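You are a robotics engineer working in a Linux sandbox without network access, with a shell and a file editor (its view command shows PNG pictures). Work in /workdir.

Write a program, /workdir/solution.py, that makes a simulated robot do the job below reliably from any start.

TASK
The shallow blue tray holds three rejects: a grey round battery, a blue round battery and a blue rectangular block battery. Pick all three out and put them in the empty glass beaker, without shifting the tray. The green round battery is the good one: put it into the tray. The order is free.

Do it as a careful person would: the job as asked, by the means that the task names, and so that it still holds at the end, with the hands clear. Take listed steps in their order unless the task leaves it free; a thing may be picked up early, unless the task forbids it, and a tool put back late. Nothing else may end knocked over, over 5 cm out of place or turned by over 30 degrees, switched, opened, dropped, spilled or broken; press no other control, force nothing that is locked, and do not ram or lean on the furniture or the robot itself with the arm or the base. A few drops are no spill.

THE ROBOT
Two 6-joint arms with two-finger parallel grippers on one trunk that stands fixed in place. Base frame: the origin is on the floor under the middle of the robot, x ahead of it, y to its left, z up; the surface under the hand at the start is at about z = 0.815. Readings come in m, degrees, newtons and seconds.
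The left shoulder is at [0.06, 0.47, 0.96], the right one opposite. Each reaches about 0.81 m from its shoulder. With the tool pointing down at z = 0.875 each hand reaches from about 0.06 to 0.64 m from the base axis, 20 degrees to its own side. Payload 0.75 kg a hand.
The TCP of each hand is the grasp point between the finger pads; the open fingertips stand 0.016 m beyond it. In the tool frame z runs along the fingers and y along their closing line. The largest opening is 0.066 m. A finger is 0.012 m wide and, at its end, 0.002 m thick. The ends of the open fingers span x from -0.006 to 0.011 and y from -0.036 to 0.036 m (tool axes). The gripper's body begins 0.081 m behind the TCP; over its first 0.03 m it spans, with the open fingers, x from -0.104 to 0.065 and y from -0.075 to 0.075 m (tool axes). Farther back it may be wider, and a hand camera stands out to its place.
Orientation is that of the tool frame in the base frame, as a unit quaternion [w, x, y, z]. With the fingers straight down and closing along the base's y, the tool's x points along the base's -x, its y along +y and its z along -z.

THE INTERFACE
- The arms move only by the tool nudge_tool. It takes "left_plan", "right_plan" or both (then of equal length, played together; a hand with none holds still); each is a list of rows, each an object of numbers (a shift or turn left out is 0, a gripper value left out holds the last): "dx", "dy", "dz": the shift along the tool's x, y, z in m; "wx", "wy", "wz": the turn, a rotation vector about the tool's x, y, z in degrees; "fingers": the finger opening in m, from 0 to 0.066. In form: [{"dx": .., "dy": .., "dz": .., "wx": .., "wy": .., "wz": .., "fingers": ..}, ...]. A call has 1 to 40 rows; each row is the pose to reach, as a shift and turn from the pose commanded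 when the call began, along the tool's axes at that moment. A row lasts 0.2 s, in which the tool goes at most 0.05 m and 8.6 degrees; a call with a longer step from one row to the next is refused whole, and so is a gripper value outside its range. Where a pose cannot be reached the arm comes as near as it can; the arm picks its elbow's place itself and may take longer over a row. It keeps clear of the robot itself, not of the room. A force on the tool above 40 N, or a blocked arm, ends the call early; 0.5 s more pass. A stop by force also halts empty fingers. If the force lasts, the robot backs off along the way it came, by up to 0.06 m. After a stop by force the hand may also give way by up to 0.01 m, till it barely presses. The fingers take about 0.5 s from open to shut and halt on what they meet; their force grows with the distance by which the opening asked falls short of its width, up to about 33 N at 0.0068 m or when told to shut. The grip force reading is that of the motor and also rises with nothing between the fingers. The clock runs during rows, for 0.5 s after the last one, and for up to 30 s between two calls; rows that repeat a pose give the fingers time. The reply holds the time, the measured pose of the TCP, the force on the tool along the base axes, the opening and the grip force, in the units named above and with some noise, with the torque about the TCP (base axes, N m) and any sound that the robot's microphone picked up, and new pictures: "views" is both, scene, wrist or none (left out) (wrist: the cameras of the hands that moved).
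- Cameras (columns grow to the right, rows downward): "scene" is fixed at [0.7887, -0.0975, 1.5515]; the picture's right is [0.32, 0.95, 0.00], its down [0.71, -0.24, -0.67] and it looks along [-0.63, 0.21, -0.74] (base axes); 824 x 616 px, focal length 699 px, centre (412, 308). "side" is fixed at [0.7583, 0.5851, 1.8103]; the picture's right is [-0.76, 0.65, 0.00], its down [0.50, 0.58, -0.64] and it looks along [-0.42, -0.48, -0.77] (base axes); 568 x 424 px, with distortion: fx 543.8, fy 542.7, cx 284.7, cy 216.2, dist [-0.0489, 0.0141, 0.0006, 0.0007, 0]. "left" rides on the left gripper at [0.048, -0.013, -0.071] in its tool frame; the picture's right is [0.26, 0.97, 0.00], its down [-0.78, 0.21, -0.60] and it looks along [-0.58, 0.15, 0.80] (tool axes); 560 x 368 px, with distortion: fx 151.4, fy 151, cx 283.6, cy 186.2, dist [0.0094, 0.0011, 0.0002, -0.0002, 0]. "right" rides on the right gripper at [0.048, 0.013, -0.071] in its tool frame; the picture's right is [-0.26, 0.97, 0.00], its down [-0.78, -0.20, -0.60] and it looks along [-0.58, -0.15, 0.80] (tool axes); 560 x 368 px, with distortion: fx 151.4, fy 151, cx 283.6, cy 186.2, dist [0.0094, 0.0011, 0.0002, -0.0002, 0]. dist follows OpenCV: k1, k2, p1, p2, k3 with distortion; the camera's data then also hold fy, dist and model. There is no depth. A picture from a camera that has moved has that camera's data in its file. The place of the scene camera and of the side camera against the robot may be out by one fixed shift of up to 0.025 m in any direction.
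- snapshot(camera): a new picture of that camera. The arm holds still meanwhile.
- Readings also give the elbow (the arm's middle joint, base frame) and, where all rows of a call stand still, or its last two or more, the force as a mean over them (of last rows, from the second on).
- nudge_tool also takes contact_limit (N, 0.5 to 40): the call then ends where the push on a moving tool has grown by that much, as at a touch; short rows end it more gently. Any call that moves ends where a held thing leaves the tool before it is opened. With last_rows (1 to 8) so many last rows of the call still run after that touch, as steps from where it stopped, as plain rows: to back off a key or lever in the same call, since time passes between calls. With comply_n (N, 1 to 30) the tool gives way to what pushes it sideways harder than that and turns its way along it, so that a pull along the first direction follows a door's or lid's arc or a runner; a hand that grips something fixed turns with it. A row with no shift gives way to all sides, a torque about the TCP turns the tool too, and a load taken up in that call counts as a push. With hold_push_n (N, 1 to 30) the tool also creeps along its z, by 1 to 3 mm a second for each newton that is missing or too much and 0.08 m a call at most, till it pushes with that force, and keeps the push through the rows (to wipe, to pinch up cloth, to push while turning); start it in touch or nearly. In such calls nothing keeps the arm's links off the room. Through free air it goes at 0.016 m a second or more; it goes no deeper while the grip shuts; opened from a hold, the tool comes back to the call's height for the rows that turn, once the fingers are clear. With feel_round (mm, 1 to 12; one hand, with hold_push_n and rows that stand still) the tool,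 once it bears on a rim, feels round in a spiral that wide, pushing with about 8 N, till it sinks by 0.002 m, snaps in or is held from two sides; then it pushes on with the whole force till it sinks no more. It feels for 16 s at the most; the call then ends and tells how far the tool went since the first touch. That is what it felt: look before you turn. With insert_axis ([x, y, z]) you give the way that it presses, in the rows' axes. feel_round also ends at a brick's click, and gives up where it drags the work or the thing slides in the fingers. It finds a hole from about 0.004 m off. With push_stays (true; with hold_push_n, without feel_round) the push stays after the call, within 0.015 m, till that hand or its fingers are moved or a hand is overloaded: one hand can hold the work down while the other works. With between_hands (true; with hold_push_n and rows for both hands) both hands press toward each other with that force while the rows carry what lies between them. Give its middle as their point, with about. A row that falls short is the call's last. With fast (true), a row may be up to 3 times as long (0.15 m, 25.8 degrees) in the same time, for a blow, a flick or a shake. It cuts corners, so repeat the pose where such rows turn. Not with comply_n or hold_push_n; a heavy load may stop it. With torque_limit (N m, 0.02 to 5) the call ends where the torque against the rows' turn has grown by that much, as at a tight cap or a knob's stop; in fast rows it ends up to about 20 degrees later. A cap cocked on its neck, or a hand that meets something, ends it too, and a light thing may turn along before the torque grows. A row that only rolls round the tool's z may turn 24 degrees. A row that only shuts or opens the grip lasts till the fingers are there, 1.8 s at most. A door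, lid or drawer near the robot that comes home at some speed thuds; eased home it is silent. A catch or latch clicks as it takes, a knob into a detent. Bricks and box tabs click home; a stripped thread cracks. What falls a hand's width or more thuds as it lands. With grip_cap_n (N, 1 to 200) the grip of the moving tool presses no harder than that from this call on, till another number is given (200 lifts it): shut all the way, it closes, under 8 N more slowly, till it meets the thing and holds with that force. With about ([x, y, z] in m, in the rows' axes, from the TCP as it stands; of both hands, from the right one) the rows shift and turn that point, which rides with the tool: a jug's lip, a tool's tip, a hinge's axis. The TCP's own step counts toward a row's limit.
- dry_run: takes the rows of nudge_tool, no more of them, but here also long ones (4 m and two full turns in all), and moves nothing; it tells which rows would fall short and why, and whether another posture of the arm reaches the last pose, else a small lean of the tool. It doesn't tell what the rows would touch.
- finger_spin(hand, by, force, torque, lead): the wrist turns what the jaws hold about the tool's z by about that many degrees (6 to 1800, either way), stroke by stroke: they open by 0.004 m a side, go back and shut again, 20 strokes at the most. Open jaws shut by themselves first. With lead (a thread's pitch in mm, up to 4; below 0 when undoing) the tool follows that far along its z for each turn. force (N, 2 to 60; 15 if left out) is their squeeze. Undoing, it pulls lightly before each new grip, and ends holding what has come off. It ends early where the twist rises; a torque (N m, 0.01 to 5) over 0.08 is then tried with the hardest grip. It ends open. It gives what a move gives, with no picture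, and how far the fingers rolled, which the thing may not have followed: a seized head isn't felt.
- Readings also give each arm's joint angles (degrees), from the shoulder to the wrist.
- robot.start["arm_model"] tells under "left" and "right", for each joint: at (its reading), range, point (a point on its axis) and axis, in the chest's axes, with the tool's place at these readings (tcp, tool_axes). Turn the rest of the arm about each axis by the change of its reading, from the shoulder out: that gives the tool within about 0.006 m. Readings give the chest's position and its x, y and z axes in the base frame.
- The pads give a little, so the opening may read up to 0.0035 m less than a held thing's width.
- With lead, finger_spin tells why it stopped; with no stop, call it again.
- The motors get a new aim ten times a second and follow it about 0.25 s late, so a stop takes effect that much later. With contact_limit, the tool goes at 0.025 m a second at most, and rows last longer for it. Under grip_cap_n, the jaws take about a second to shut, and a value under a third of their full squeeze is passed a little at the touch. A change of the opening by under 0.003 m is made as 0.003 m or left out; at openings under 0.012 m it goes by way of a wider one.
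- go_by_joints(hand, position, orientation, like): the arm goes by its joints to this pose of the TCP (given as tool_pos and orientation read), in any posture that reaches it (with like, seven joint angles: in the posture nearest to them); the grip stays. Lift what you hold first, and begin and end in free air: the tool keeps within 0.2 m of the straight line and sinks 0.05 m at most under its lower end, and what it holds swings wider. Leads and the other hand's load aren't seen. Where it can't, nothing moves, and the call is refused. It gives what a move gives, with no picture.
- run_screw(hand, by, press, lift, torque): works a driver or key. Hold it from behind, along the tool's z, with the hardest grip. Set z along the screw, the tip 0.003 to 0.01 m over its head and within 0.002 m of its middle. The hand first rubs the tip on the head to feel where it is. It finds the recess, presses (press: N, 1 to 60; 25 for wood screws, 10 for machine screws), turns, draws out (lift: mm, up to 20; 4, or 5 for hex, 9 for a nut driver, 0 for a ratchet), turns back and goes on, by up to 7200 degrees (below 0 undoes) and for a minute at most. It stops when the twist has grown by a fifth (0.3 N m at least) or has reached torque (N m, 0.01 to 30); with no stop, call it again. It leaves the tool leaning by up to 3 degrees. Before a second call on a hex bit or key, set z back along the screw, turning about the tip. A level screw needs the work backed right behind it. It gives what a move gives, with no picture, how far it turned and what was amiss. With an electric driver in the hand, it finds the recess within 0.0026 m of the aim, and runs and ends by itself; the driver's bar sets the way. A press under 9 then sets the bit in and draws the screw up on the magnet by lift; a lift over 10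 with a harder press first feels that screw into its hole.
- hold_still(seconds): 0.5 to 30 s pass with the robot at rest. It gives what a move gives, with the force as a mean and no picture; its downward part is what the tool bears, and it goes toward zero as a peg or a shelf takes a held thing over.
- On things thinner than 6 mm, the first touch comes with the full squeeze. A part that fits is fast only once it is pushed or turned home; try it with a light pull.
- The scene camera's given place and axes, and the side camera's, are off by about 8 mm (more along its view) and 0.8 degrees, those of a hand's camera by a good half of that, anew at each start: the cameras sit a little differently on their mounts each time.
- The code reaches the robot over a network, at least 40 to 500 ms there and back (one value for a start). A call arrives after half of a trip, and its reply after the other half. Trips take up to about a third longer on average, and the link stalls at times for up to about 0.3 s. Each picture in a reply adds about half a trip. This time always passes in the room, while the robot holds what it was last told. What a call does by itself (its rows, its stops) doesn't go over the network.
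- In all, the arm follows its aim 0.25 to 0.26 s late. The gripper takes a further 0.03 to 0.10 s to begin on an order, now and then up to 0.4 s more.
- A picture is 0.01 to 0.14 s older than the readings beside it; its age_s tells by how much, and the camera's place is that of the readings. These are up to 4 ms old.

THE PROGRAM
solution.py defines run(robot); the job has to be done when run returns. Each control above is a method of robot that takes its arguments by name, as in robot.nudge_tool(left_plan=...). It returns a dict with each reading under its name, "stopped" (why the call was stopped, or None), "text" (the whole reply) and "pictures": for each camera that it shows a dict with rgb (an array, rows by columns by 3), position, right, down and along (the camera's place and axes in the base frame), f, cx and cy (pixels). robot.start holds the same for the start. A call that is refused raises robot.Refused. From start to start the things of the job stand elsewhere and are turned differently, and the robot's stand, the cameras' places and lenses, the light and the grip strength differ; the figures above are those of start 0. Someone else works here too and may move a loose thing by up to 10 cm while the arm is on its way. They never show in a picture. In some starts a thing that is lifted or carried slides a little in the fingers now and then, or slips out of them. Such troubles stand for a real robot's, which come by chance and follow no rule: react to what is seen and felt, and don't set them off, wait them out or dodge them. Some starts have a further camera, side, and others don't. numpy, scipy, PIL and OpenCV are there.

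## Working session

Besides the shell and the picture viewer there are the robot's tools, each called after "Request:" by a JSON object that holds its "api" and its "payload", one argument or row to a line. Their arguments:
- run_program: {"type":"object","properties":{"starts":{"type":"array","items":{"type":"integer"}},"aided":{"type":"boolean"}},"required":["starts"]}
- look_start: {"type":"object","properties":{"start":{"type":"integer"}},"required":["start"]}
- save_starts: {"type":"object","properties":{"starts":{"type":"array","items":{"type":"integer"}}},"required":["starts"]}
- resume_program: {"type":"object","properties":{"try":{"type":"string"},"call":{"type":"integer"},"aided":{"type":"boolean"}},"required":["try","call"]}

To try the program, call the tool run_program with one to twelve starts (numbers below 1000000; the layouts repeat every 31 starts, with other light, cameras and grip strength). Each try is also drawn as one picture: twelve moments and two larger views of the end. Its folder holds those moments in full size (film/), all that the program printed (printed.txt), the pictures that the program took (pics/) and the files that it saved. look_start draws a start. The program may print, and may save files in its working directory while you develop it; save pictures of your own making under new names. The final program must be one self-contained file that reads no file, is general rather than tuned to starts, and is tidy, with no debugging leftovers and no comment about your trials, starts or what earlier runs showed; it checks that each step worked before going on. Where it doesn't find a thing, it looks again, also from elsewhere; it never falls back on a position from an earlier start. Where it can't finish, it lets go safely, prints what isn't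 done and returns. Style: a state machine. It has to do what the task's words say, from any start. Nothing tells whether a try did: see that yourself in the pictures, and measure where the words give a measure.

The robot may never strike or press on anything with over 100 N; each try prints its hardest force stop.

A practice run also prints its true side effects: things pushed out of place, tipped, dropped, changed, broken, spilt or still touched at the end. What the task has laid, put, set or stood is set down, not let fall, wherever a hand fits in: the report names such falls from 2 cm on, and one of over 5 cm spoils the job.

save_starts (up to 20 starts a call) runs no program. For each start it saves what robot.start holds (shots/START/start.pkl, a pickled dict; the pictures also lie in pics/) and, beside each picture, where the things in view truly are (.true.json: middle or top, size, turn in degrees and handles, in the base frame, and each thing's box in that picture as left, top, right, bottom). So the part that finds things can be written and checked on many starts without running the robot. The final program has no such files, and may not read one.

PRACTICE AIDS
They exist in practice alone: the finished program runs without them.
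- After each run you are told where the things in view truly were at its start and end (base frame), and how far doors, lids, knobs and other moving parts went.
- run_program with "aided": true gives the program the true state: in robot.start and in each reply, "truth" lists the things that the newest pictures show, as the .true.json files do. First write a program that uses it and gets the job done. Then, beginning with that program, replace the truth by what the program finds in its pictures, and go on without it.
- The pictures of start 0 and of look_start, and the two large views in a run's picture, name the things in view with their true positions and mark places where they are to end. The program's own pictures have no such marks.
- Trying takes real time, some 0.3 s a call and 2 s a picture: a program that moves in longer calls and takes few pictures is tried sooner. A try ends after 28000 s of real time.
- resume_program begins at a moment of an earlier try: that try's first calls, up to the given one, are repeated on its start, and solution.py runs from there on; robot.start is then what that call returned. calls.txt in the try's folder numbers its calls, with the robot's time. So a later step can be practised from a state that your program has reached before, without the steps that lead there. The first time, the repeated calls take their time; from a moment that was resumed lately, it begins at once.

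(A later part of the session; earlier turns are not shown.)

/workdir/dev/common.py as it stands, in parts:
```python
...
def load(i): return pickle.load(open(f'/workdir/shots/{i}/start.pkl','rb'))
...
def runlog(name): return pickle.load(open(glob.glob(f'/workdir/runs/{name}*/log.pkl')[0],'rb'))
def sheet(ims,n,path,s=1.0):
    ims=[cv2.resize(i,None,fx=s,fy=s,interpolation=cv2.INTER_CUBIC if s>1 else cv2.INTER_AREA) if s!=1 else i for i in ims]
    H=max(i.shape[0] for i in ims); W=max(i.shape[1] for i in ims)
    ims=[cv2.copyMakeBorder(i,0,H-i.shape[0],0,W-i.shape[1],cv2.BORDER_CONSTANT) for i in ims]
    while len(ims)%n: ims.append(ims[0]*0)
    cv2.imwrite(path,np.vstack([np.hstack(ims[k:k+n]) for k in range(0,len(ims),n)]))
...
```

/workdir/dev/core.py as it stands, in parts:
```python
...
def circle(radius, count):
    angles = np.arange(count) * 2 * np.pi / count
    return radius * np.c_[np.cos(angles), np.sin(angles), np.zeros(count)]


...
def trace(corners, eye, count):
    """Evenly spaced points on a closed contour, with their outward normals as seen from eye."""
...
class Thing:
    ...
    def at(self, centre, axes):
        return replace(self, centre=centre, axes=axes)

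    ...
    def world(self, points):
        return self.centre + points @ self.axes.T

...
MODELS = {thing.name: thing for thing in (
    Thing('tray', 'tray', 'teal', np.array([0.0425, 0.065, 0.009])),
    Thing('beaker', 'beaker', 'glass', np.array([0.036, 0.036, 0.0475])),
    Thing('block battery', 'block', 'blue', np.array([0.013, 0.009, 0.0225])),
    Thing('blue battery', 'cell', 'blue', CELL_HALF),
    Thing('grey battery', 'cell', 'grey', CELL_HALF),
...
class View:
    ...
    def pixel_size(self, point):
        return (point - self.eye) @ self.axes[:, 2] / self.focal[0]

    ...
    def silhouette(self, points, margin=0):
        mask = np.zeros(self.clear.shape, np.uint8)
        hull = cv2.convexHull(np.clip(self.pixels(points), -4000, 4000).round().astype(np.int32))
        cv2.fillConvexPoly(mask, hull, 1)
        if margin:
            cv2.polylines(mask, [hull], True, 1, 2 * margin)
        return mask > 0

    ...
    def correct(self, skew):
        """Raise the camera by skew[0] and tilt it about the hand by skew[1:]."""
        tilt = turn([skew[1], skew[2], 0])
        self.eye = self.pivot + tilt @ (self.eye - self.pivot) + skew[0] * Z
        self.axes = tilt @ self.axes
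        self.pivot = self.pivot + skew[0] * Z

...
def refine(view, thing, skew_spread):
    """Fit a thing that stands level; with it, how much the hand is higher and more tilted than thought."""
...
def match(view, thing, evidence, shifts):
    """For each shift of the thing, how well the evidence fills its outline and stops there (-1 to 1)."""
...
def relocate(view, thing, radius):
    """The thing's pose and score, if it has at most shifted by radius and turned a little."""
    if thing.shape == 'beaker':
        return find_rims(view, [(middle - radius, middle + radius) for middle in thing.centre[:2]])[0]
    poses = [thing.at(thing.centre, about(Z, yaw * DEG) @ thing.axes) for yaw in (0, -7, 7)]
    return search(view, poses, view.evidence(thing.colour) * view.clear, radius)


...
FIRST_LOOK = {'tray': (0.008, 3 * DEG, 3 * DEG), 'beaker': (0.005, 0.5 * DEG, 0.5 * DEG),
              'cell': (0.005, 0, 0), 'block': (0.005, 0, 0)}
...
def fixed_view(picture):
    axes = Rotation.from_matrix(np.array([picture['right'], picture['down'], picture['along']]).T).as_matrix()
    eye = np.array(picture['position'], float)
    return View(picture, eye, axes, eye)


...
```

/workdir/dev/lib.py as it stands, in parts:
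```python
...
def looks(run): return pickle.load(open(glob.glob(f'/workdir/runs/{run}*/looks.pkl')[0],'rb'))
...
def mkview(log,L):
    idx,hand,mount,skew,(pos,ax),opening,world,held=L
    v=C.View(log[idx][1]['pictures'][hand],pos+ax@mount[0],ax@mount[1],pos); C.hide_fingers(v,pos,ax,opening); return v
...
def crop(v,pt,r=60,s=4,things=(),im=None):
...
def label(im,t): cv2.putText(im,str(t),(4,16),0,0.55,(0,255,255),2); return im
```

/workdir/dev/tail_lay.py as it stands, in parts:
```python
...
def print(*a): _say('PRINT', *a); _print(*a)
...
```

```bash
cd /workdir/dev; cat src/f_job.py; cat lib.py tail_slip.py
```

```text
# ---------------------------------------------------------------- the job

HOVER = 0.06
MOST_SETBACKS = 14
SWEEP = np.vstack([np.zeros(3), circle(0.18, 6)])

# How far the hand's height and tilt may be off when it first looks at a shape, and on a further look close by.
FIRST_LOOK = {'tray': (0.008, 3 * DEG, 3 * DEG), 'beaker': (0.005, 0.5 * DEG, 0.5 * DEG),
              'cell': (0.005, 0, 0), 'block': (0.005, 0, 0)}
FURTHER_LOOK = {'tray': (0.0005, 0.2 * DEG, 0.2 * DEG), 'beaker': (0.002, 0.2 * DEG, 0.2 * DEG),
                'cell': (0.002, 0, 0), 'block': (0.002, 0, 0)}
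LEAST_SCORE = {'tray': 0.25, 'beaker': 0.25, 'cell': 0.35, 'block': 0.35}


class State(Enum):
    PREPARE = auto()
    SURVEY = auto()
    CHOOSE = auto()
    APPROACH = auto()
    GRASP = auto()
    CARRY = auto()
    RELEASE = auto()
    VERIFY = auto()
    RECOVER = auto()
    FINISH = auto()
    DONE = auto()


class Job:
    """Each state is a method that does its step, checks it and returns the next state."""

    def __init__(self, robot):
        self.robot = robot
        self.arms = [Arm(robot, 'left'), Arm(robot, 'right')]
        self.world = {}
        self.to_do = list(BATTERIES)
        self.given_up = {}
        self.overviews = {}
        self.first_overviews = {}
        self.battery = None
        self.place = None
        self.plan = None
        self.replanned = False
        self.setbacks = 0

    def run(self):
        state = State.PREPARE
        while state is not State.DONE:
            try:
                state = getattr(self, state.name.lower())()
            except (Interrupted, self.robot.Refused) as trouble:
                state = self.setback(f'{state.name.lower()} was cut short: {trouble}', State.RECOVER)
        for name, reason in self.given_up.items():
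            print(f'Not done: the {name} is not in its place ({reason}).')
        if not self.given_up and not self.to_do:
            print('Done: the three rejects are in the beaker and the green battery is in the tray.')

    def setback(self, what, state=State.SURVEY):
        """Something is not as thought, so nothing that was seen before is trusted any more."""
        print(f'Setback: {what}')
        self.world.clear()
        return self.again(state, 1)

    def again(self, state, weight=0.25):
        """Go back to that state, unless the job has gone back too often."""
        self.setbacks += weight
        if self.setbacks <= MOST_SETBACKS:
            return state
        self.give_up(self.to_do, 'too many setbacks')
        if self.setbacks > MOST_SETBACKS + 3:
            return State.DONE
        return state if state is State.RECOVER else State.FINISH

    def give_up(self, names, reason):
        self.given_up.update(dict.fromkeys(names, reason))
        self.to_do = [name for name in self.to_do if name not in self.given_up]

    @property
    def due(self):
        """The batteries whose turn it is: the rejects first, so that the good one finds room in the tray."""
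        return [name for name in self.to_do if name != GOOD] or self.to_do[:]

    # ------------------------------------------------------------ states

    def prepare(self):
        for arm in self.arms:
            self.arm = arm
            arm.regain()
            arm.travel(arm.rest_place, DOWN, fingers=MAX_OPENING)
            pictures = [self.robot.start['pictures'][arm.name], arm.picture()]
            eye, axes, share = calibrate_mount(pictures, arm.name)
            if share < 0.7:
                arm.travel(arm.rest_place + [0.05, -0.3 * arm.base[1], -0.07], about(Y, 15 * DEG) @ DOWN)
                eye, axes, share = calibrate_mount(pictures + [arm.picture()], arm.name)
            arm.mount = eye, axes
            arm.park()
        return State.SURVEY

    def survey(self):
        """Find whatever is needed next and has no known place."""
        for arm in self.arms:
            arm.park()
        self.overviews = {name: fixed_view(self.robot.snapshot(camera=name)['pictures'][name])
                          for name in self.robot.start['pictures'] if name not in ('left', 'right')}
        self.first_overviews = self.first_overviews or self.overviews
        for name in ('tray', 'beaker'):
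            if name not in self.world and not self.seek(name):
                self.give_up(self.to_do, f'the {name} was not found')
                return State.FINISH
        for view in self.overviews.values():
            align(view, self.world['tray'])
        if self.arm.held is not None:
            return State.CARRY
        for name in self.due:
            if name not in self.world and not self.seek(name):
                if name != GOOD and self.lies_in_beaker(name):
                    self.to_do.remove(name)
                else:
                    self.give_up([name], 'it was not found')
        return State.CHOOSE

    def choose(self):
        if GOOD in self.to_do and GOOD in self.world and self.in_tray(self.world[GOOD]):
            self.to_do.remove(GOOD)
        if not self.to_do:
            return State.FINISH
        if any(name not in self.world for name in ('tray', 'beaker', *self.due)):
            return State.SURVEY
        self.battery, self.plan = self.plan_pick(self.arms, self.due)
        if self.plan is None:
            self.give_up(self.due, 'no hand can get at it')
            return State.CHOOSE
        self.use(self.plan.arm)
        self.replanned = False
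        return State.APPROACH

    def approach(self):
        """Hover over the battery and see whether the planned grasp still suits it."""
        arm, plan, expected = self.arm, self.plan, self.world[self.battery]
        arm.travel(plan.position + HOVER * Z, plan.axes, fingers=plan.opening, views='wrist')
        if not self.sight_battery(FIRST_LOOK, 0.02):
            return self.lost(self.battery)
        if self.beaker_has_moved():
            return self.lost('beaker')
        battery = self.world[self.battery]
        axes = about(Z, yaw_change(expected, battery))[None] @ plan.axes
        fit = shifted_grasp if self.replanned else centred_grasp
        self.plan = fit(arm, battery, axes, np.zeros(1), plan.opening, others(self.world, battery.name))
        if self.plan is None:
            self.plan, self.replanned = self.plan_pick([arm], [battery.name])[1], True
        if self.plan is None:
            return self.again(State.CHOOSE)
        suits = self.plan.opening == plan.opening and self.hovers_over(self.plan)
        return State.GRASP if suits else self.again(State.APPROACH)

    def grasp(self):
        arm, opening = self.arm, self.plan.opening
        offset = self.plan.position - grasp_position(self.world[self.battery], self.plan.axes, opening)

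        def target(axes):
            return grasp_position(self.world[self.battery], axes, opening) + offset

        in_tray = self.world[self.battery].on_tray_floor
        if not self.close_in(target, lambda: self.sight_battery(FURTHER_LOOK, 0.004), (0.028, LAST_BIT), in_tray):
            arm.lift_off()
            return self.lost(self.battery)
        held = as_held(self.world[self.battery], *arm.pose())
        arm.set_fingers(0, rows=7)
        if not grips(arm, held):
            arm.set_fingers(opening)
            arm.lift_off()
            self.to_do.sort(key=lambda name: name == self.battery)
            return self.setback(f'the fingers missed the {self.battery}')
        arm.held = held
        del self.world[self.battery]
        arm.lift_off()
        return State.CARRY

    def carry(self):
        """Bring the battery over its place and see whether the planned release still suits."""
        arm = self.arm
        self.place = 'tray' if self.battery == GOOD else 'beaker'
        self.plan = plan_delivery(arm, arm.held, self.world)
        if self.plan is None:
            self.place, self.plan = None, self.plan_relay(arm, arm.held, self.world)
            if self.plan is None:
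                self.give_up(self.to_do, f'no place was found for the {self.battery}')
                return State.FINISH
        plan, place = self.plan, self.world.get(self.place)
        arm.travel(plan.position + self.hover_height() * Z, plan.axes, views='wrist')
        if not grips(arm, arm.held):
            return self.setback(f'the {self.battery} has slipped out', State.RECOVER)
        if not self.sight_place(FIRST_LOOK, 0.025):
            return self.lost(self.place)
        if place is not None:
            self.plan = replace(plan, position=plan.position + self.world[self.place].centre - place.centre)
        return State.RELEASE if self.hovers_over(self.plan) else self.again(State.CARRY)

    def release(self):
        arm, plan = self.arm, self.plan
        spot = plan.position + plan.axes @ arm.held.centre
        if self.place is not None:
            spot = self.world[self.place].local(spot)

        def target(axes):
            middle = spot if self.place is None else self.world[self.place].world(spot)
            if self.place == 'beaker':
                return middle - axes @ arm.held.centre
            return set_down_position(arm.held, axes, np.r_[middle[:2], surface_under(middle, self.world.get('tray'))])

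        rise = self.hover_height() - 0.025 if self.place == 'beaker' else 0.03
        if not self.close_in(target, lambda: self.sight_place(FURTHER_LOOK, 0.008), [rise], self.place == 'tray'):
            arm.lift_off()
            return self.lost(self.place)
        if not grips(arm, arm.held):
            return self.setback(f'the {self.battery} has slipped out', State.RECOVER)
        laid, arm.held = arm.held.carried_by(*arm.pose()), None
        arm.set_fingers(plan.opening)
        arm.lift_off()
        if self.place != 'beaker':
            self.world[self.battery] = standing(laid, self.world.get('tray'))
        return State.VERIFY

    def verify(self):
        """See from above that the battery is where it was let go."""
        if self.place == 'beaker':
            if not self.lies_in_beaker(self.battery):
                return self.setback(f'the {self.battery} does not show in the beaker')
            self.to_do.remove(self.battery)
            return State.CHOOSE
        laid = self.world.pop(self.battery)
        self.look_for(self.place or self.battery, laid.centre)
        return self.again(State.CHOOSE)

    def recover(self):
        arm = self.arm
        arm.regain()
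        arm.parked = False
        if arm.held is not None and not grips(arm, arm.held):
            arm.held = None
        return State.SURVEY if self.to_do else State.FINISH

    def finish(self):
        """Lay down anything still held and take both hands away."""
        arm = self.arm
        if arm.held is not None:
            plan = self.plan_relay(arm, arm.held, self.world)
            if plan is not None:
                arm.travel(plan.position + 0.03 * Z, plan.axes)
                arm.creep(plan.position, plan.axes, LAST_BIT)
                arm.sink((plan.position + plan.axes @ TIP)[2])
                arm.held = None
                arm.set_fingers(plan.opening)
                arm.lift_off()
        for arm in self.arms:
            arm.park()
        return State.DONE

    # ------------------------------------------------------------ moving

    def use(self, arm):
        for other in self.arms:
            if other is not arm:
                other.park()
        self.arm = arm

    def hover_height(self):
        """How far above the release pose the hand and its load are well clear of their place."""
        if self.place != 'beaker':
            return HOVER
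        held = self.arm.held
        points = np.vstack([tip_corners(self.plan.opening), held.world(held.corners())])
        return self.world['beaker'].top + 0.035 - self.plan.position[2] - lowest(points, self.plan.axes)

    def hovers_over(self, plan):
        position, axes = self.arm.pose()
        wanted = self.arm.within_reach(np.r_[plan.position[:2], position[2]], plan.axes)
        return length(wanted - position) < 0.014 and length(turn_vector(axes.T @ plan.axes)) < 9 * DEG

    def close_in(self, target, sight, rises, in_tray):
        """Come down to target(axes), looking again at each of the rises above it; False if the way is not as seen.

        In the tray the hand must not end too low, or its fingers would drag the tray along.
        """
        arm, axes = self.arm, self.plan.axes
        for rise in rises:
            arm.creep(target(axes), axes, rise, views='wrist')
            if not sight():
                return False
        for attempt in range(3):
            if attempt:
                arm.lift_off()
            if attempt or rises[-1] > LAST_BIT:
                arm.creep(target(axes), axes, LAST_BIT)
            for _ in range(2):
                axes = arm.pose()[1]
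                if arm.line_up(target(axes), axes):
                    break
            left = arm.sink((target(axes) + axes @ TIP)[2])
            if left > -0.0012 or not in_tray:
                break
        return left < 0.009

    def plan_pick(self, arms, names):
        """One of the batteries and its grasp: to take it straight to its place, if possible, and with room to spare."""
        for deliver, tight in ((plan_delivery, False), (self.plan_relay, False), (self.plan_relay, True)):
            for name in names:
                plan = plan_move(arms, self.world[name], self.world, deliver, tight)
                if plan is not None:
                    return name, plan
        return None, None

    def plan_relay(self, arm, held, world):
        """Lay the battery on bare table where both hands can reach it."""
        spots = combinations(np.arange(0.28, 0.53, 0.04), np.arange(-0.2, 0.21, 0.04), [TABLE])
        spots = spots[np.any([is_bare(view, spots) for view in self.overviews.values()], axis=0)]
        costs = (np.max([length(spots - each.base) for each in self.arms], axis=0) / 0.2) ** 2
        order = np.argsort(costs)[:12]
        return plan_set_down(arm, held, spots[order], costs[order], others(world, held.name)) if len(spots) else None

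    # ------------------------------------------------------------ looking

    def lost(self, name):
        return self.setback(f'the {name} is no longer where it was')

    def beaker_has_moved(self):
        """Whether a fixed camera clearly shows the beaker elsewhere than it did in the survey."""
        for name, old in self.overviews.items():
            new = View(self.robot.snapshot(camera=name)['pictures'][name], old.eye, old.axes, old.pivot)
            (before, sure), (now, surer) = (relocate(view, self.world['beaker'], 0.12) for view in (old, new))
            if min(sure, surer) > 0.45 and length(now.centre - before.centre) > 0.025:
                return True
        return False

    def in_tray(self, thing):
        return 'tray' in self.world and self.world['tray'].surrounds(thing.centre)

    def view(self):
        """The working hand's view, without what its fingers and its load hide."""
        arm, view = self.arm, self.arm.look()
        if arm.held is not None:
            load = arm.held.carried_by(*arm.pose())
            view.hide(load.world(load.corners()), 3)
        return view

    def accept(self, view, thing, score, looks):
        """Fit the thing exactly. If it fits, note its pose and what that tells about the hand's."""
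        battery = thing.shape in ('cell', 'block')
        if score < LEAST_SCORE[thing.shape] * (0.5 if battery and looks is FURTHER_LOOK else 1):
            return False
        fitted, skew, share = refine(view, thing, np.zeros(3) if battery and self.in_tray(thing) else looks[thing.shape])
        if share < (0.25 if battery else 0.55):
            return False
        self.arm.adjust(view, skew)
        if thing.shape == 'tray' and 'tray' in self.world:
            old = self.world['tray']
            spin = about(Z, yaw_change(old, fitted))
            for name, item in self.world.items():
                if name in BATTERIES and self.in_tray(item):
                    self.world[name] = item.at(fitted.centre + spin @ (item.centre - old.centre), spin @ item.axes)
        self.world[thing.name] = standing(fitted, self.world.get('tray')) if battery else fitted
        return True

    def sight(self, view, name, looks, radius):
        """Update a thing that should be within radius of its noted place; False if it is not there."""
        thing = self.world[name]
        if name == 'tray' and looks is FURTHER_LOOK:
            return self.accept(view, thing, 1, looks)
        if name in self.to_do and looks is FIRST_LOOK:
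            found = locate(view, MODELS[name], self.world.get('tray'), [(thing.centre, radius)], [thing.axes])
            return self.accept(view, *found[0], looks)
        return self.accept(view, *relocate(view, thing, radius), looks)

    def sight_battery(self, looks, radius):
        view = self.view()
        if self.in_tray(self.world[self.battery]):
            if not self.sight(view, 'tray', looks, radius) and looks is FIRST_LOOK:
                return False
            radius = min(radius, 0.012)
        return self.sight(view, self.battery, looks, radius)

    def sight_place(self, looks, radius):
        view = self.view()
        return self.place is None or self.sight(view, self.place, looks, radius)

    def look_at(self, point, slant=0):
        """The view of a hand from above the point; None if no hand gets there.

        A slanted look comes from another side after each setback.
        """
        way = about(Z, 2.4 * self.setbacks) @ about(Y, slant) @ -Z
        plan = plan_look(self.arms if self.arm.held is None else [self.arm], point, way)
        if plan is None:
            return None
        self.use(plan.arm)
        self.arm.travel(plan.position, plan.axes, views='wrist', **self.arm.open_if_empty)
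        return self.view()

    def look_for(self, name, point, hinted=True):
        """Look from above the point for the thing, anywhere in the picture."""
        model = MODELS[name]
        view = self.look_at(np.r_[point[:2], TABLE + 2 * model.half[2]], 22 * DEG * (self.setbacks >= 2))
        if view is None:
            return False
        if name not in BATTERIES:
            found = [entry for entry in candidates(view, model) if entry[1] > 0.4]
        else:
            if self.world['tray'].side_distance(point) > 0.03 or not self.sight(view, 'tray', FIRST_LOOK, 0.025):
                view.hide(self.world['tray'].world(self.world['tray'].corners()), 0)
            self.hide_known(view, name)
            found = clear_batteries(view, model, self.world['tray'], point if hinted else None)
        seen = any(self.accept(view, thing, score, FIRST_LOOK) for thing, score in found[:2])
        if seen and name == 'tray':
            self.list_tray(view)
        return seen

    def hide_known(self, view, name):
        """Leave out the things that could be taken for the named battery."""
        if name in BATTERIES:
            for thing in others(self.world, name):
                if thing.shape != 'tray':
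                    view.hide(thing.world(thing.corners()), 0)

    def list_tray(self, view):
        """Note the batteries that lie in the tray."""
        tray = self.world['tray']
        view.clear *= tray_area(view, tray)
        wanted = [MODELS[name] for name in self.to_do if name != getattr(self.arm.held, 'name', None)]
        for colour in ('blue', 'green', 'grey'):
            for battery, score in read_tray(view, [model for model in wanted if model.colour == colour], tray)[0]:
                if self.accept(view, battery, score, FIRST_LOOK):
                    view.hide(battery.world(battery.corners()), 0)

    def hints(self, name):
        """Where the fixed cameras suggest the thing. A reject is in the tray, or where something has changed."""
        tray, found = self.world.get('tray'), []
        for camera, overview in self.overviews.items():
            view = copy.deepcopy(overview)
            self.hide_known(view, name)
            if name in REJECTS:
                view.clear *= view.differs_from(self.first_overviews[camera]) | tray_area(view, tray)
            found += candidates(view, MODELS[name], tray)[:3]
        points = []
        for thing, score in sorted(found, key=lambda entry: -entry[1]):
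            if score > LEAST_SCORE[thing.shape] and all(length(thing.centre - point) > 0.05 for point in points):
                points.append(thing.centre)
        return points[:3]

    def seek(self, name):
        """Look for the thing where there are hints of it, and then all round the tray."""
        middle = self.world['tray'].centre if 'tray' in self.world else np.r_[np.mean(WORK_AREA, axis=1), TABLE]
        return (any(self.look_for(name, point) for point in self.hints(name))
                or any(self.look_for(name, point, hinted=False) for point in middle + SWEEP))

    def lies_in_beaker(self, name):
        beaker = self.world['beaker']
        view = self.look_at(beaker.centre + beaker.half[2] * Z)
        if view is None or not self.sight(view, 'beaker', FIRST_LOOK, 0.05):
            del self.world['beaker']
            return False
        return shows_in_beaker(view, self.world['beaker'], MODELS[name].colour)


def grips(arm, held):
    return -0.0045 < arm.opening - width_of(held) < 0.004


def yaw_change(before, after):
    """The smallest turn about the vertical that lays one pose of a symmetric thing on the other."""
    k = np.abs(before.axes[2]).argmin() if before.shape == 'block' else 0
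    a, b = before.axes[:, k], after.axes[:, k]
    return (np.arctan2(np.cross(a, b)[2], a @ b) + np.pi / 2) % np.pi - np.pi / 2


def fixed_view(picture):
    axes = Rotation.from_matrix(np.array([picture['right'], picture['down'], picture['along']]).T).as_matrix()
    eye = np.array(picture['position'], float)
    return View(picture, eye, axes, eye)


def align(view, tray):
    """Shift a fixed camera so that it sees the tray where the hand's camera does."""
    seen, score = relocate(view, tray, 0.06)
    if score > 0.3:
        view.eye = view.eye + tray.centre - seen.centre


def run(robot):
    Job(robot).run()
from common import *; import core as C
np.set_printoptions(suppress=True,precision=1,linewidth=200)
def looks(run): return pickle.load(open(glob.glob(f'/workdir/runs/{run}*/looks.pkl')[0],'rb'))
def tr(r):
    t=r['truth']; t=t.get('things',t) if isinstance(t,dict) else t
    return [x for x in t if 'centre' in x]
def mkview(log,L):
    idx,hand,mount,skew,(pos,ax),opening,world,held=L
    v=C.View(log[idx][1]['pictures'][hand],pos+ax@mount[0],ax@mount[1],pos); C.hide_fingers(v,pos,ax,opening); return v
def img(v,s=1): 
    im=(np.clip(v.rgb[:,:,::-1]*0.85,0,1)**0.8*255).astype(np.uint8)
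    return cv2.resize(im,None,fx=s,fy=s,interpolation=cv2.INTER_CUBIC) if s!=1 else im.copy()
def crop(v,pt,r=60,s=4,things=(),im=None):
    u=v.pixels(np.array(pt)[None])[0].round().astype(int)
    M=np.array([[s,0,(r-u[0])*s],[0,s,(r-u[1])*s]],float)
    im=cv2.warpAffine(img(v) if im is None else im,M,(2*r*s,2*r*s),flags=cv2.INTER_CUBIC)
    for t,c in things:
        for p in v.pixels(t.outline(v.eye,48)[0]):
            q=M@np.r_[p,1]
            if abs(q).max()<5000: cv2.circle(im,(int(q[0]*8),int(q[1]*8)),8,c,-1,cv2.LINE_AA,3)
    return im
def ev(v,c): return cv2.cvtColor(((v.evidence(c)*v.clear+1)*127).astype(np.uint8),cv2.COLOR_GRAY2BGR)
def label(im,t): cv2.putText(im,str(t),(4,16),0,0.55,(0,255,255),2); return im


# ======== dev logging (not in the final program)
import pickle as _pk, time as _tm, traceback as _tb
_LOG, _TXT = [], []
class _Spy:
    def __init__(s, r): s._r = r; s.start = r.start; s.Refused = r.Refused; _LOG.append(('start', r.start, None)); s.t = 0
    def __getattr__(s, n):
        f = getattr(s._r, n)
        def call(**k):
            r = f(**k); s.t = r.get('t', s.t); _LOG.append((n, r, {a: b for a, b in k.items() if not a.endswith('plan')})); return r
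        return call
def _say(*a): _TXT.append(f'[{len(_LOG)-1}] ' + ' '.join(map(str, a)))
def _mm(v): return np.round(np.asarray(v) * 1000, 1)
def _wrap(owner, name, after):
    f = getattr(owner, name) if not isinstance(owner, dict) else owner[name]
    def g(*a, **k):
        r = f(*a, **k); after(r, *a, **k); return r
    if isinstance(owner, dict): owner[name] = g
    else: setattr(owner, name, g)
def _yaw(t): return round(float(np.degrees(np.arctan2(t.axes[1, 0], t.axes[0, 0]))), 1)
def _truth(name):
    for _, r, _k in _LOG[::-1]:
        t = r.get('truth')
        if t:
            t = t.get('things', t) if isinstance(t, dict) else t
            return [x for x in t if 'centre' in x and name in x['name']]
    return []
for _s in State:
    if _s is not State.DONE:
        _wrap(Job, _s.name.lower(), lambda r, j, _s=_s: _say('==', _s.name, '->', r.name, j.arm.name, j.battery, 't', round(j.robot.t), 'w', j.arm.opening,
              '' if _s.name not in ('CHOOSE', 'CARRY') or not j.plan else f'cost {j.plan.cost:.1f} lean {np.degrees(np.arccos(-j.plan.axes[2,2])):.0f} roll {np.degrees(np.arcsin(j.plan.axes[2,1])):.0f}',
              '' if _s.name not in ('GRASP', 'RELEASE', 'VERIFY') else [(x['name'][:7], x['centre']) for n in ('tray', 'beaker') for x in _truth(n)]))
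_wrap(globals(), 'refine', lambda r, v, t, sp: _say('  refine', t.name, _mm(r[0].centre), _yaw(r[0]), 'moved', _mm(r[0].centre - t.centre)[:2], 'skew', np.round(r[1] * [1000, 57.3, 57.3], 1), 'share', round(r[2], 2)))
_wrap(Job, 'accept', lambda r, j, v, t, sc, l: _say('  accept', t.name, round(float(sc), 2), r, 'armskew', np.round(j.arm.skew * [1000, 57.3, 57.3], 1)))
_wrap(globals(), 'calibrate_mount', lambda r, p, h: _say('  mount', h, _mm(r[0] - nominal_mount(h)[0]), round(r[2], 2)))
_wrap(Arm, 'creep', lambda r, a, p, ax, rise, **k: _say('  creep', rise, 'off', _mm(a.tip() - p - ax @ TIP), 'lean', round(float(np.degrees(length(turn_vector(ax.T @ a.pose()[1])))), 1), 'lag', np.round((a.aim - a.q) / DEG, 2), a.rising))
_LAST = []
_wrap(Arm, 'line_up', lambda r, a, p, ax: (_LAST.append(p + ax @ TIP), _say('  line_up', r, 'off', _mm(a.tip() - p - ax @ TIP), 'lag', np.round((a.aim - a.q) / DEG, 2), a.rising)))
_wrap(Arm, 'sink', lambda r, a, h: _say('  sink left', _mm(r), 'off', _mm(a.tip() - _LAST[-1]) if _LAST else None, 'lag', np.round(a.lag[:, 1] / DEG, 2), 'STUCK' if r > 0.0016 else ''))
_wrap(Arm, 'travel', lambda r, a, p, ax, **k: _say('  travel', a.name, _mm(p).round(), 'miss', _mm(a.pose()[0] - p), 'lag', np.round((a.aim - a.q) / DEG, 2), a.rising))
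_wrap(Arm, 'lift_off', lambda r, a: _say('  lift lag', np.round((a.aim - a.q) / DEG, 2)))
_wrap(Arm, 'restate', lambda r, a, aim: _say('  restate', a.name, np.round((a.aim - a.q) / DEG, 2)))
_LOOKS = []
_wrap(Job, 'view', lambda r, j: _LOOKS.append((len(_LOG) - 1, j.arm.name, j.arm.mount, j.arm.skew.copy(), j.arm.pose(), j.arm.opening,
      {n: (t.centre, t.axes) for n, t in j.world.items()}, None if j.arm.held is None else (j.arm.held.name, j.arm.held.centre, j.arm.held.axes))))
_print = print
def print(*a): _say('PRINT', *a); _print(*a)
_run = run
def run(robot):
    np.set_printoptions(suppress=True, linewidth=200)
    spy = _Spy(robot)
    try: _run(spy)
    except Exception: print(_tb.format_exc())
    open('trace.txt', 'w').write('\n'.join(_TXT) + '\n'); _pk.dump(_LOG, open('log.pkl', 'wb')); _pk.dump(_LOOKS, open('looks.pkl', 'wb'))
_DROPPED = []
_carry = Job.carry
def _slipping(j):
    if j.battery not in _DROPPED and j.battery != GOOD:
        _DROPPED.append(j.battery)
        a = j.arm; up = a.column(a.q); rng = np.random.default_rng(int(abs(a.q.sum()) * 1e6))
        a.follow(up[1:rng.integers(3, 8)])
        a.set_fingers(a.opening + 0.01); a.set_fingers(0)
        raise Interrupted('inj')
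    return _carry(j)
Job.carry = _slipping
```

```bash
cd /workdir/dev; python build.py final; cp ../solution.py final_021.py; rm -rf src_021; cp -r src src_021; cat t13.py; cat t9.py; cat common.py; cat tail_lay.py | tail -30; cat build.py fin.py rep.py
```

```text
from lib import *
ims=[]
for run,p in (('021_start13',(.435,-.022,.833)),('021_start26',(.526,-.096,.833))):
    log=runlog(run); LL=looks(run)
    last=[int(l.split(']')[0][1:]) for l in open(f'/workdir/runs/{run}/trace.txt') if 'inj' in l][-1]
    i=[i for i in range(last,len(log)) if log[i][0]=='snapshot' and log[i][2]['camera']=='scene'][0]
    v=C.fixed_view(log[i][1]['pictures']['scene']); ims+=[crop(v,p,75,2),crop(v,p,75,2,im=ev(v,'grey'))]
    for L in [L for L in LL if L[0]>last][:4][::3]:
        v=mkview(log,L); ims+=[label(crop(v,p,50,3),L[0]),crop(v,p,50,3,im=ev(v,'grey'))]
sheet(ims,6,'../out/a.jpg')
from lib import *
import os
from multiprocessing import Pool
runs=sorted(os.path.basename(os.path.dirname(p)) for p in glob.glob('/workdir/runs/01[1-9]*/looks.pkl'))
def one(run):
    log=pickle.load(open(f'/workdir/runs/{run}/log.pkl','rb')); LL=pickle.load(open(f'/workdir/runs/{run}/looks.pkl','rb'))
    out=[]; seen=[]
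    for L in LL:
        idx,hand,mount,skew,(pos,ax),opening,world,held=L
        if hand not in (log[idx][1].get('pictures') or {}) or 'truth' not in log[idx][1]: continue
        if opening<0.06 or pos[2]<0.96 or held or 'tray' not in world or 'beaker' not in world: continue
        T=tr(log[idx][1]); bats=[np.array(x['centre']) for x in T if x['name'].startswith(('rech','block'))]
        key=np.r_[pos,np.sum(bats,0) if bats else np.zeros(3)]
        if any(np.abs(key-k).max()<0.04 for k in seen): continue
        seen.append(key)
        v=mkview(log,L); tray=C.MODELS['tray'].at(*world['tray']); b=C.MODELS['beaker'].at(*world['beaker']); v.hide(b.world(b.corners()),0)
        for name in C.BATTERIES:
            for t,s in [e for e in C.clear_batteries(v,C.MODELS[name],tray,None) if e[1]>0.4 and not e[0].on_tray_floor][:1]:
                d=min([C.length((t.centre-b)[:2]) for b in bats]+[1])
                out.append((name,float(s),float(C.clarity(v,t,s)),d,crop(v,t.centre,25,3,[(t,(0,0,255))]),t.centre))
    return out
with Pool(2) as p: res=sum(p.map(one,runs),[])
ims=[]
for name in C.BATTERIES:
    S=[r for r in res if r[0]==name]; print(name,len(S),'far from any battery',sum(r[3]>0.04 for r in S))
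    S=sorted([r for r in S if r[3]>0.04 or name!=C.GOOD],key=lambda r:-r[2])
    for r in S[:40]: ims.append(label(r[4],f'{name[:4]} {r[1]:.2f} {r[2]:.2f}'))
    while len(ims)%10: ims.append(ims[0]*0)
sheet(ims,10,'../out/a.jpg')
import pickle, json, glob, sys, numpy as np, cv2
from scipy.spatial.transform import Rotation as Rot
def load(i): return pickle.load(open(f'/workdir/shots/{i}/start.pkl','rb'))
def truth(i,c): return json.load(open(f'/workdir/shots/{i}/pics/000_{c}.true.json'))['things']
def q2R(q): return Rot.from_quat([q[1],q[2],q[3],q[0]]).as_matrix()
def camR(p): 
    R=np.array([p['right'],p['down'],p['along']],float).T
    u,_,vt=np.linalg.svd(R); return u@vt
def K(p): return np.array([[p['f'],0,p['cx']],[0,p.get('fy',p['f']),p['cy']],[0,0,1.]])
def proj(p,X,R=None,t=None):
    R=camR(p) if R is None else R; t=np.array(p['position']) if t is None else t
    Xc=(np.asarray(X,float).reshape(-1,3)-t)@R
    return cv2.projectPoints(Xc,np.zeros(3),np.zeros(3),K(p),np.array(p.get('dist',np.zeros(5)),float))[0].reshape(-1,2)
def runlog(name): return pickle.load(open(glob.glob(f'/workdir/runs/{name}*/log.pkl')[0],'rb'))
def sheet(ims,n,path,s=1.0):
    ims=[cv2.resize(i,None,fx=s,fy=s,interpolation=cv2.INTER_CUBIC if s>1 else cv2.INTER_AREA) if s!=1 else i for i in ims]
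    H=max(i.shape[0] for i in ims); W=max(i.shape[1] for i in ims)
    ims=[cv2.copyMakeBorder(i,0,H-i.shape[0],0,W-i.shape[1],cv2.BORDER_CONSTANT) for i in ims]
    while len(ims)%n: ims.append(ims[0]*0)
    cv2.imwrite(path,np.vstack([np.hstack(ims[k:k+n]) for k in range(0,len(ims),n)]))
def bgr(p,label=None):
    im=p['rgb'][:,:,::-1].copy()
    if label is not None: cv2.putText(im,str(label),(5,20),0,0.6,(0,255,255),2)
    return im
_wrap(Arm, 'lift_off', lambda r, a: _say('  lift lag', np.round((a.aim - a.q) / DEG, 2)))
_wrap(Arm, 'restate', lambda r, a, aim: _say('  restate', a.name, np.round((a.aim - a.q) / DEG, 2)))
_LOOKS = []
_wrap(Job, 'view', lambda r, j: _LOOKS.append((len(_LOG) - 1, j.arm.name, j.arm.mount, j.arm.skew.copy(), j.arm.pose(), j.arm.opening,
      {n: (t.centre, t.axes) for n, t in j.world.items()}, None if j.arm.held is None else (j.arm.held.name, j.arm.held.centre, j.arm.held.axes))))
_print = print
def print(*a): _say('PRINT', *a); _print(*a)
_run = run
def run(robot):
    np.set_printoptions(suppress=True, linewidth=200)
    spy = _Spy(robot)
    try: _run(spy)
    except Exception: print(_tb.format_exc())
    open('trace.txt', 'w').write('\n'.join(_TXT) + '\n'); _pk.dump(_LOG, open('log.pkl', 'wb')); _pk.dump(_LOOKS, open('looks.pkl', 'wb'))
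# lay the grey cell on the table, look all round, and stop
def _choose(j):
    j.to_do = ['grey battery']
    if getattr(j, 'laid', False):
        for p in [j.spot, *(j.world['tray'].centre + SWEEP)]: j.look_at(np.r_[p[:2], TABLE + 0.014])
        return State.FINISH
    j.battery, j.plan = j.plan_pick(j.arms, j.due); j.use(j.plan.arm); j.replanned = False
    return State.APPROACH
def _carry(j):
    a = j.arm; rng = np.random.default_rng(int(abs(a.q.sum()) * 1e6))
    spots = j.world['tray'].centre * [1, 1, 0] + TABLE * Z + np.c_[rng.uniform(-.2, .1, 200), rng.uniform(-.25, .2, 200), np.zeros(200)]
    spots = spots[np.any([is_bare(v, spots) for v in j.overviews.values()], axis=0)][:6]
    plan = plan_set_down(a, a.held, spots, np.arange(len(spots)) * 3.0, others(j.world, a.held.name))
    a.travel(plan.position + 0.02 * Z, plan.axes); j.spot = a.tip(); a.held = None; a.set_fingers(0.04); j.laid = True
    return State.CHOOSE
Job.choose, Job.carry = _choose, _carry
import glob,sys
core=''.join(open(f).read() for f in sorted(glob.glob('/workdir/dev/src/*.py')))
core=core.rstrip('\n')+'\n'
open('/workdir/dev/core.py','w').write(core)
if len(sys.argv)>1:
    tail='' if sys.argv[1]=='final' else open('/workdir/dev/'+sys.argv[1]).read()
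    open('/workdir/solution.py','w').write(core+tail)
# end state of runs from the truth: python fin.py 018
from lib import *
for d in sorted(sum((glob.glob(f'/workdir/runs/{a}*') for a in sys.argv[1:]),[])):
    log=pickle.load(open(d+'/log.pkl','rb')); T=open(d+'/trace.txt').read().split('\n'); print(d.split('/')[-1])
    for l in T:
        if 'RECOVER -> SURVEY' in l:
            i=int(l[1:l.index(']')]); seen={}
            for n,r,k in log[i+1:i+5]:
                if r.get('truth') and len(tr(r))>len(seen): seen=tr(r)
            t=[x for x in seen if x['name']=='battery tray']
            if t: print('  ',i,l.split()[5],[(x['name'][:5],*np.round((np.array(x['centre'])-[*t[0]['centre'][:2],.8185])*1000).astype(int).tolist(),round(x['yaw']),round(x.get('tilt',0))) for x in seen if x['name'].endswith('battery')])
# short report of runs: python rep.py 011
import sys,glob,re,pickle,numpy as np
np.set_printoptions(suppress=True,precision=0,linewidth=200)
def tr(r):
    t=r.get('truth') or []; t=t.get('things',t) if isinstance(t,dict) else t
    return [x for x in t if 'centre' in x]
for d in sorted(sum((glob.glob(f'/workdir/runs/{a}*') for a in sys.argv[1:]),[]),key=lambda d:(d.split('_')[0],int(d.split('start')[1]))):
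    try: log=pickle.load(open(d+'/log.pkl','rb'))
    except Exception as e: print(d,'no log'); continue
    T=open(d+'/trace.txt').read().split('\n')
    out=[]
    for name,short in (('battery tray','tray'),('lab beaker','beaker')):
        last=None
        for i,(n,r,k) in enumerate(log):
            c=[np.array(x['centre'])*1000 for x in tr(r) if x['name']==name]
            if c:
                if last is not None and np.linalg.norm(c[0]-last)>(0.5 if short=='tray' else 2.5): out.append(f'{short}@{i}{c[0]-last}')
                last=c[0]
    plans=[re.sub(r'.*APPROACH (\w)\w+ (\w+).*cost ([\d.]+) lean (\d+) roll (-?\d+).*',r'\1:\2 \3/\4/\5',l) for l in T if 'CHOOSE -> APPROACH' in l]
    drops=[re.sub(r'.*cost ([\d.]+) lean (\d+) roll (-?\d+).*',r'\1/\2',l) for l in T if 'CARRY -> RELEASE' in l]
    held=[l.split('BEAK ')[1].replace(' ','/') for l in T if 'BEAK' in l and float(l.split()[2])>0.35 and int(l.split()[3])>20]
    stops=[l.split(']')[0][1:]+':'+l.split()[3] for l in T if 'STUCK' in l]
    stops+=['restate@'+l.split(']')[0][1:] for l in T[8:] if '  restate' in l]+['low@'+l.split(']')[0][1:]+':'+l.split()[3] for l in T if 'sink left' in l and float(l.split()[3])<-1.2]
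    print(d.split('/')[-1],len(log),'|',', '.join(plans),'| drops',*drops)
    if out or held or stops: print('     ',*out,*(['beak']+held if held else []),*(['stops']+stops if stops else []))
    for l in T:
        if 'PRINT' in l and 'Done: the three' not in l: print('      ',l[:150].replace('PRINT ',''))
```

```bash
cd /workdir/dev; cat > t14.py <<'EOF'
from lib import *
ims=[]
for run,p in (('021_start13',(.435,-.022,.833)),('021_start26',(.526,-.096,.833))):
    log=runlog(run); LL=looks(run)
    last=[int(l.split(']')[0][1:]) for l in open(f'/workdir/runs/{run}/trace.txt') if 'inj' in l][-1]
    i=[i for i in range(last,len(log)) if log[i][0]=='snapshot' and log[i][2]['camera']=='scene'][0]
    v=C.fixed_view(log[i][1]['pictures']['scene']); ims+=[crop(v,p,40,4)]
    for L in [L for L in LL if L[0]>last][:6][::2]:
        v=mkview(log,L); ims+=[label(crop(v,p,32,5),f'{L[0]} {L[1]}')]
sheet(ims,4,'../out/a.jpg')
EOF
python t14.py
```

```text
(no output)
```

View /workdir/out/a.jpg

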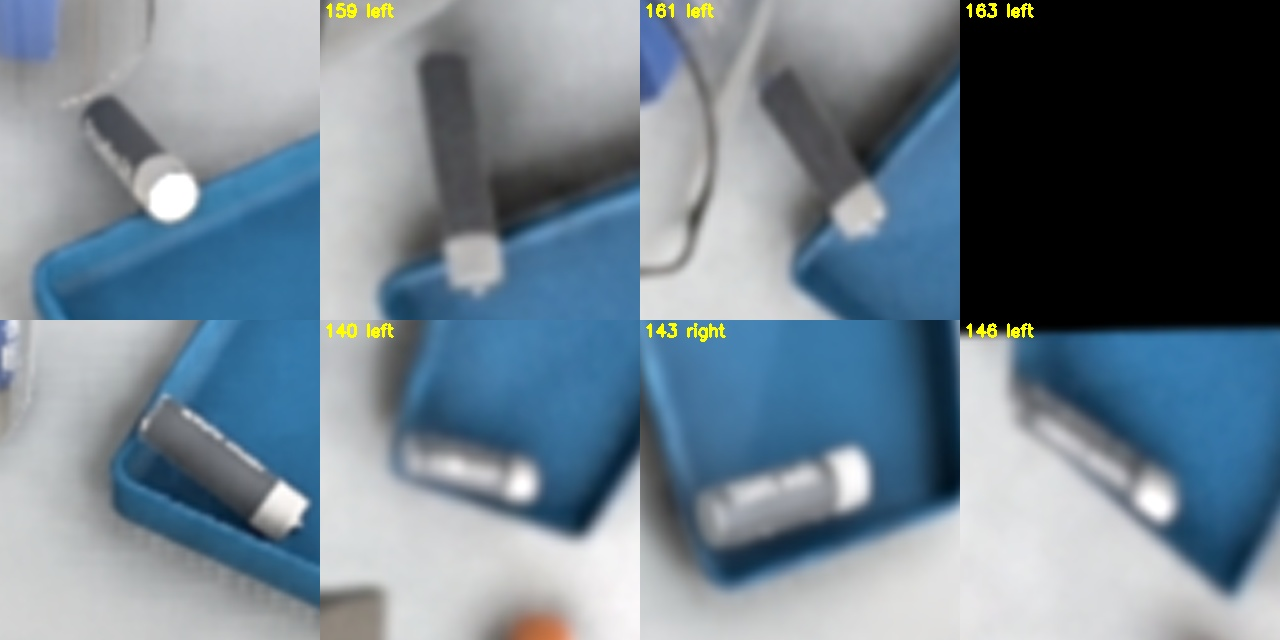

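```bash
cd /workdir/dev; cat > t15.py <<'EOF'
# grey in the beaker: patch size for several thresholds, with and without the grey cell
from lib import *
import os,re
from multiprocessing import Pool
runs=sorted(os.path.basename(os.path.dirname(p)) for p in glob.glob('/workdir/runs/0[12][0-9]*/looks.pkl'))
TH=(0.35,0.4,0.45,0.5,0.55,0.62)
def one(run):
    log=pickle.load(open(f'/workdir/runs/{run}/log.pkl','rb')); LL=pickle.load(open(f'/workdir/runs/{run}/looks.pkl','rb'))
    T=open(f'/workdir/runs/{run}/trace.txt').read().split('\n'); out=[]; done=[]
    for l in T:
        m=re.match(r'\[(\d+)\] == VERIFY -> CHOOSE (\w+) (\w+)',l)
        if not m or m[3]=='green': continue
        i=int(m[1]); L=[L for L in LL if L[0]<=i][-1]
        if 'beaker' not in L[6] or L[1] not in (log[L[0]][1].get('pictures') or {}): continue
        v=mkview(log,L); b=C.MODELS['beaker'].at(*L[6]['beaker'])
        b,s=C.relocate(v,b,0.05); 
        if b.centre[2]+0.1>v.eye[2] or s<0.25: continue
        b,sk,sh=C.refine(v,b,C.FIRST_LOOK['beaker']); v.correct(sk)
        if v.eye[2]-b.top<0.12: continue
        done.append(m[3])
        lower=v.silhouette(np.vstack([b.world(C.circle(0.03,16)+z*C.Z) for z in (-b.half[2],-0.01)]))
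        mouth=v.silhouette(b.world(C.circle(0.031,24)+b.half[2]*C.Z)); sc=v.pixel_size(b.centre-0.03*C.Z)
        un=cv2.morphologyEx(v.grey,cv2.MORPH_OPEN,np.ones((3,3))); sat=np.ptp(v.rgb,axis=2)/(v.rgb.max(2)+0.05)
        A=[[np.sqrt(cv2.erode(((un<t)&(sat<q)&lower&mouth&(v.clear>0)).astype(np.uint8),np.ones((2,2))).sum())*sc*1000 for t in TH] for q in (0.39,0.2)]
        out.append((run,'grey' in done,len(done),A,label(crop(v,b.centre-0.04*C.Z,25,4),f'{run[9:]} {"G" if "grey" in done else ""}')))
    return out
with Pool(2) as p: res=sum(p.map(one,runs),[])
pickle.dump(res,open('t15.pkl','wb'))
for g in (True,False):
    A=np.array([r[3] for r in res if r[1]==g]); print(g,len(A))
    for q in (0,1): print(np.percentile(A[:,q],[0,5,50,95,100],axis=0))
rng=np.random.default_rng(0)
P=[r[4] for r in res if r[1]]; N=[r[4] for r in res if not r[1] and r[2]==2]
sheet([P[i] for i in rng.choice(len(P),14,False)]+[N[i] for i in rng.choice(len(N),7,False)],7,'../out/a.jpg')
EOF
python t15.py
```

```text
True 45
[[ 0.   0.   1.6  1.6  2.3  2.3]
 [ 8.  16.1 19.7 24.9 26.5 29.8]
 [19.9 24.2 29.2 33.2 36.6 41. ]
 [28.3 33.1 36.8 39.1 42.9 47.6]
 [30.1 34.2 37.1 41.4 46.7 52.8]]
[[ 0.   0.   1.6  1.6  2.3  2.3]
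 [ 3.6 10.8 15.7 19.  20.6 25.4]
 [17.2 21.1 26.1 30.1 33.  37.2]
 [25.3 29.3 33.4 36.2 39.9 45.5]
 [28.6 32.5 34.7 38.  44.9 51.2]]
False 85
[[ 0.   0.   0.   4.8 10.8 18.9]
 [ 0.   2.3  4.9  8.5 17.4 28. ]
 [ 6.2 12.3 19.1 24.9 30.5 38.8]
 [17.7 23.6 28.3 34.3 39.7 47.2]
 [21.9 25.6 31.2 37.1 43.1 49.5]]
[[ 0.   0.   0.   0.   7.3 16.4]
 [ 0.   0.   0.   2.9 12.7 24.4]
 [ 2.3 10.  15.9 21.6 27.  35.1]
 [15.  20.5 25.5 31.4 36.5 44.8]
 [20.4 23.9 28.5 35.1 40.6 46.6]]
```

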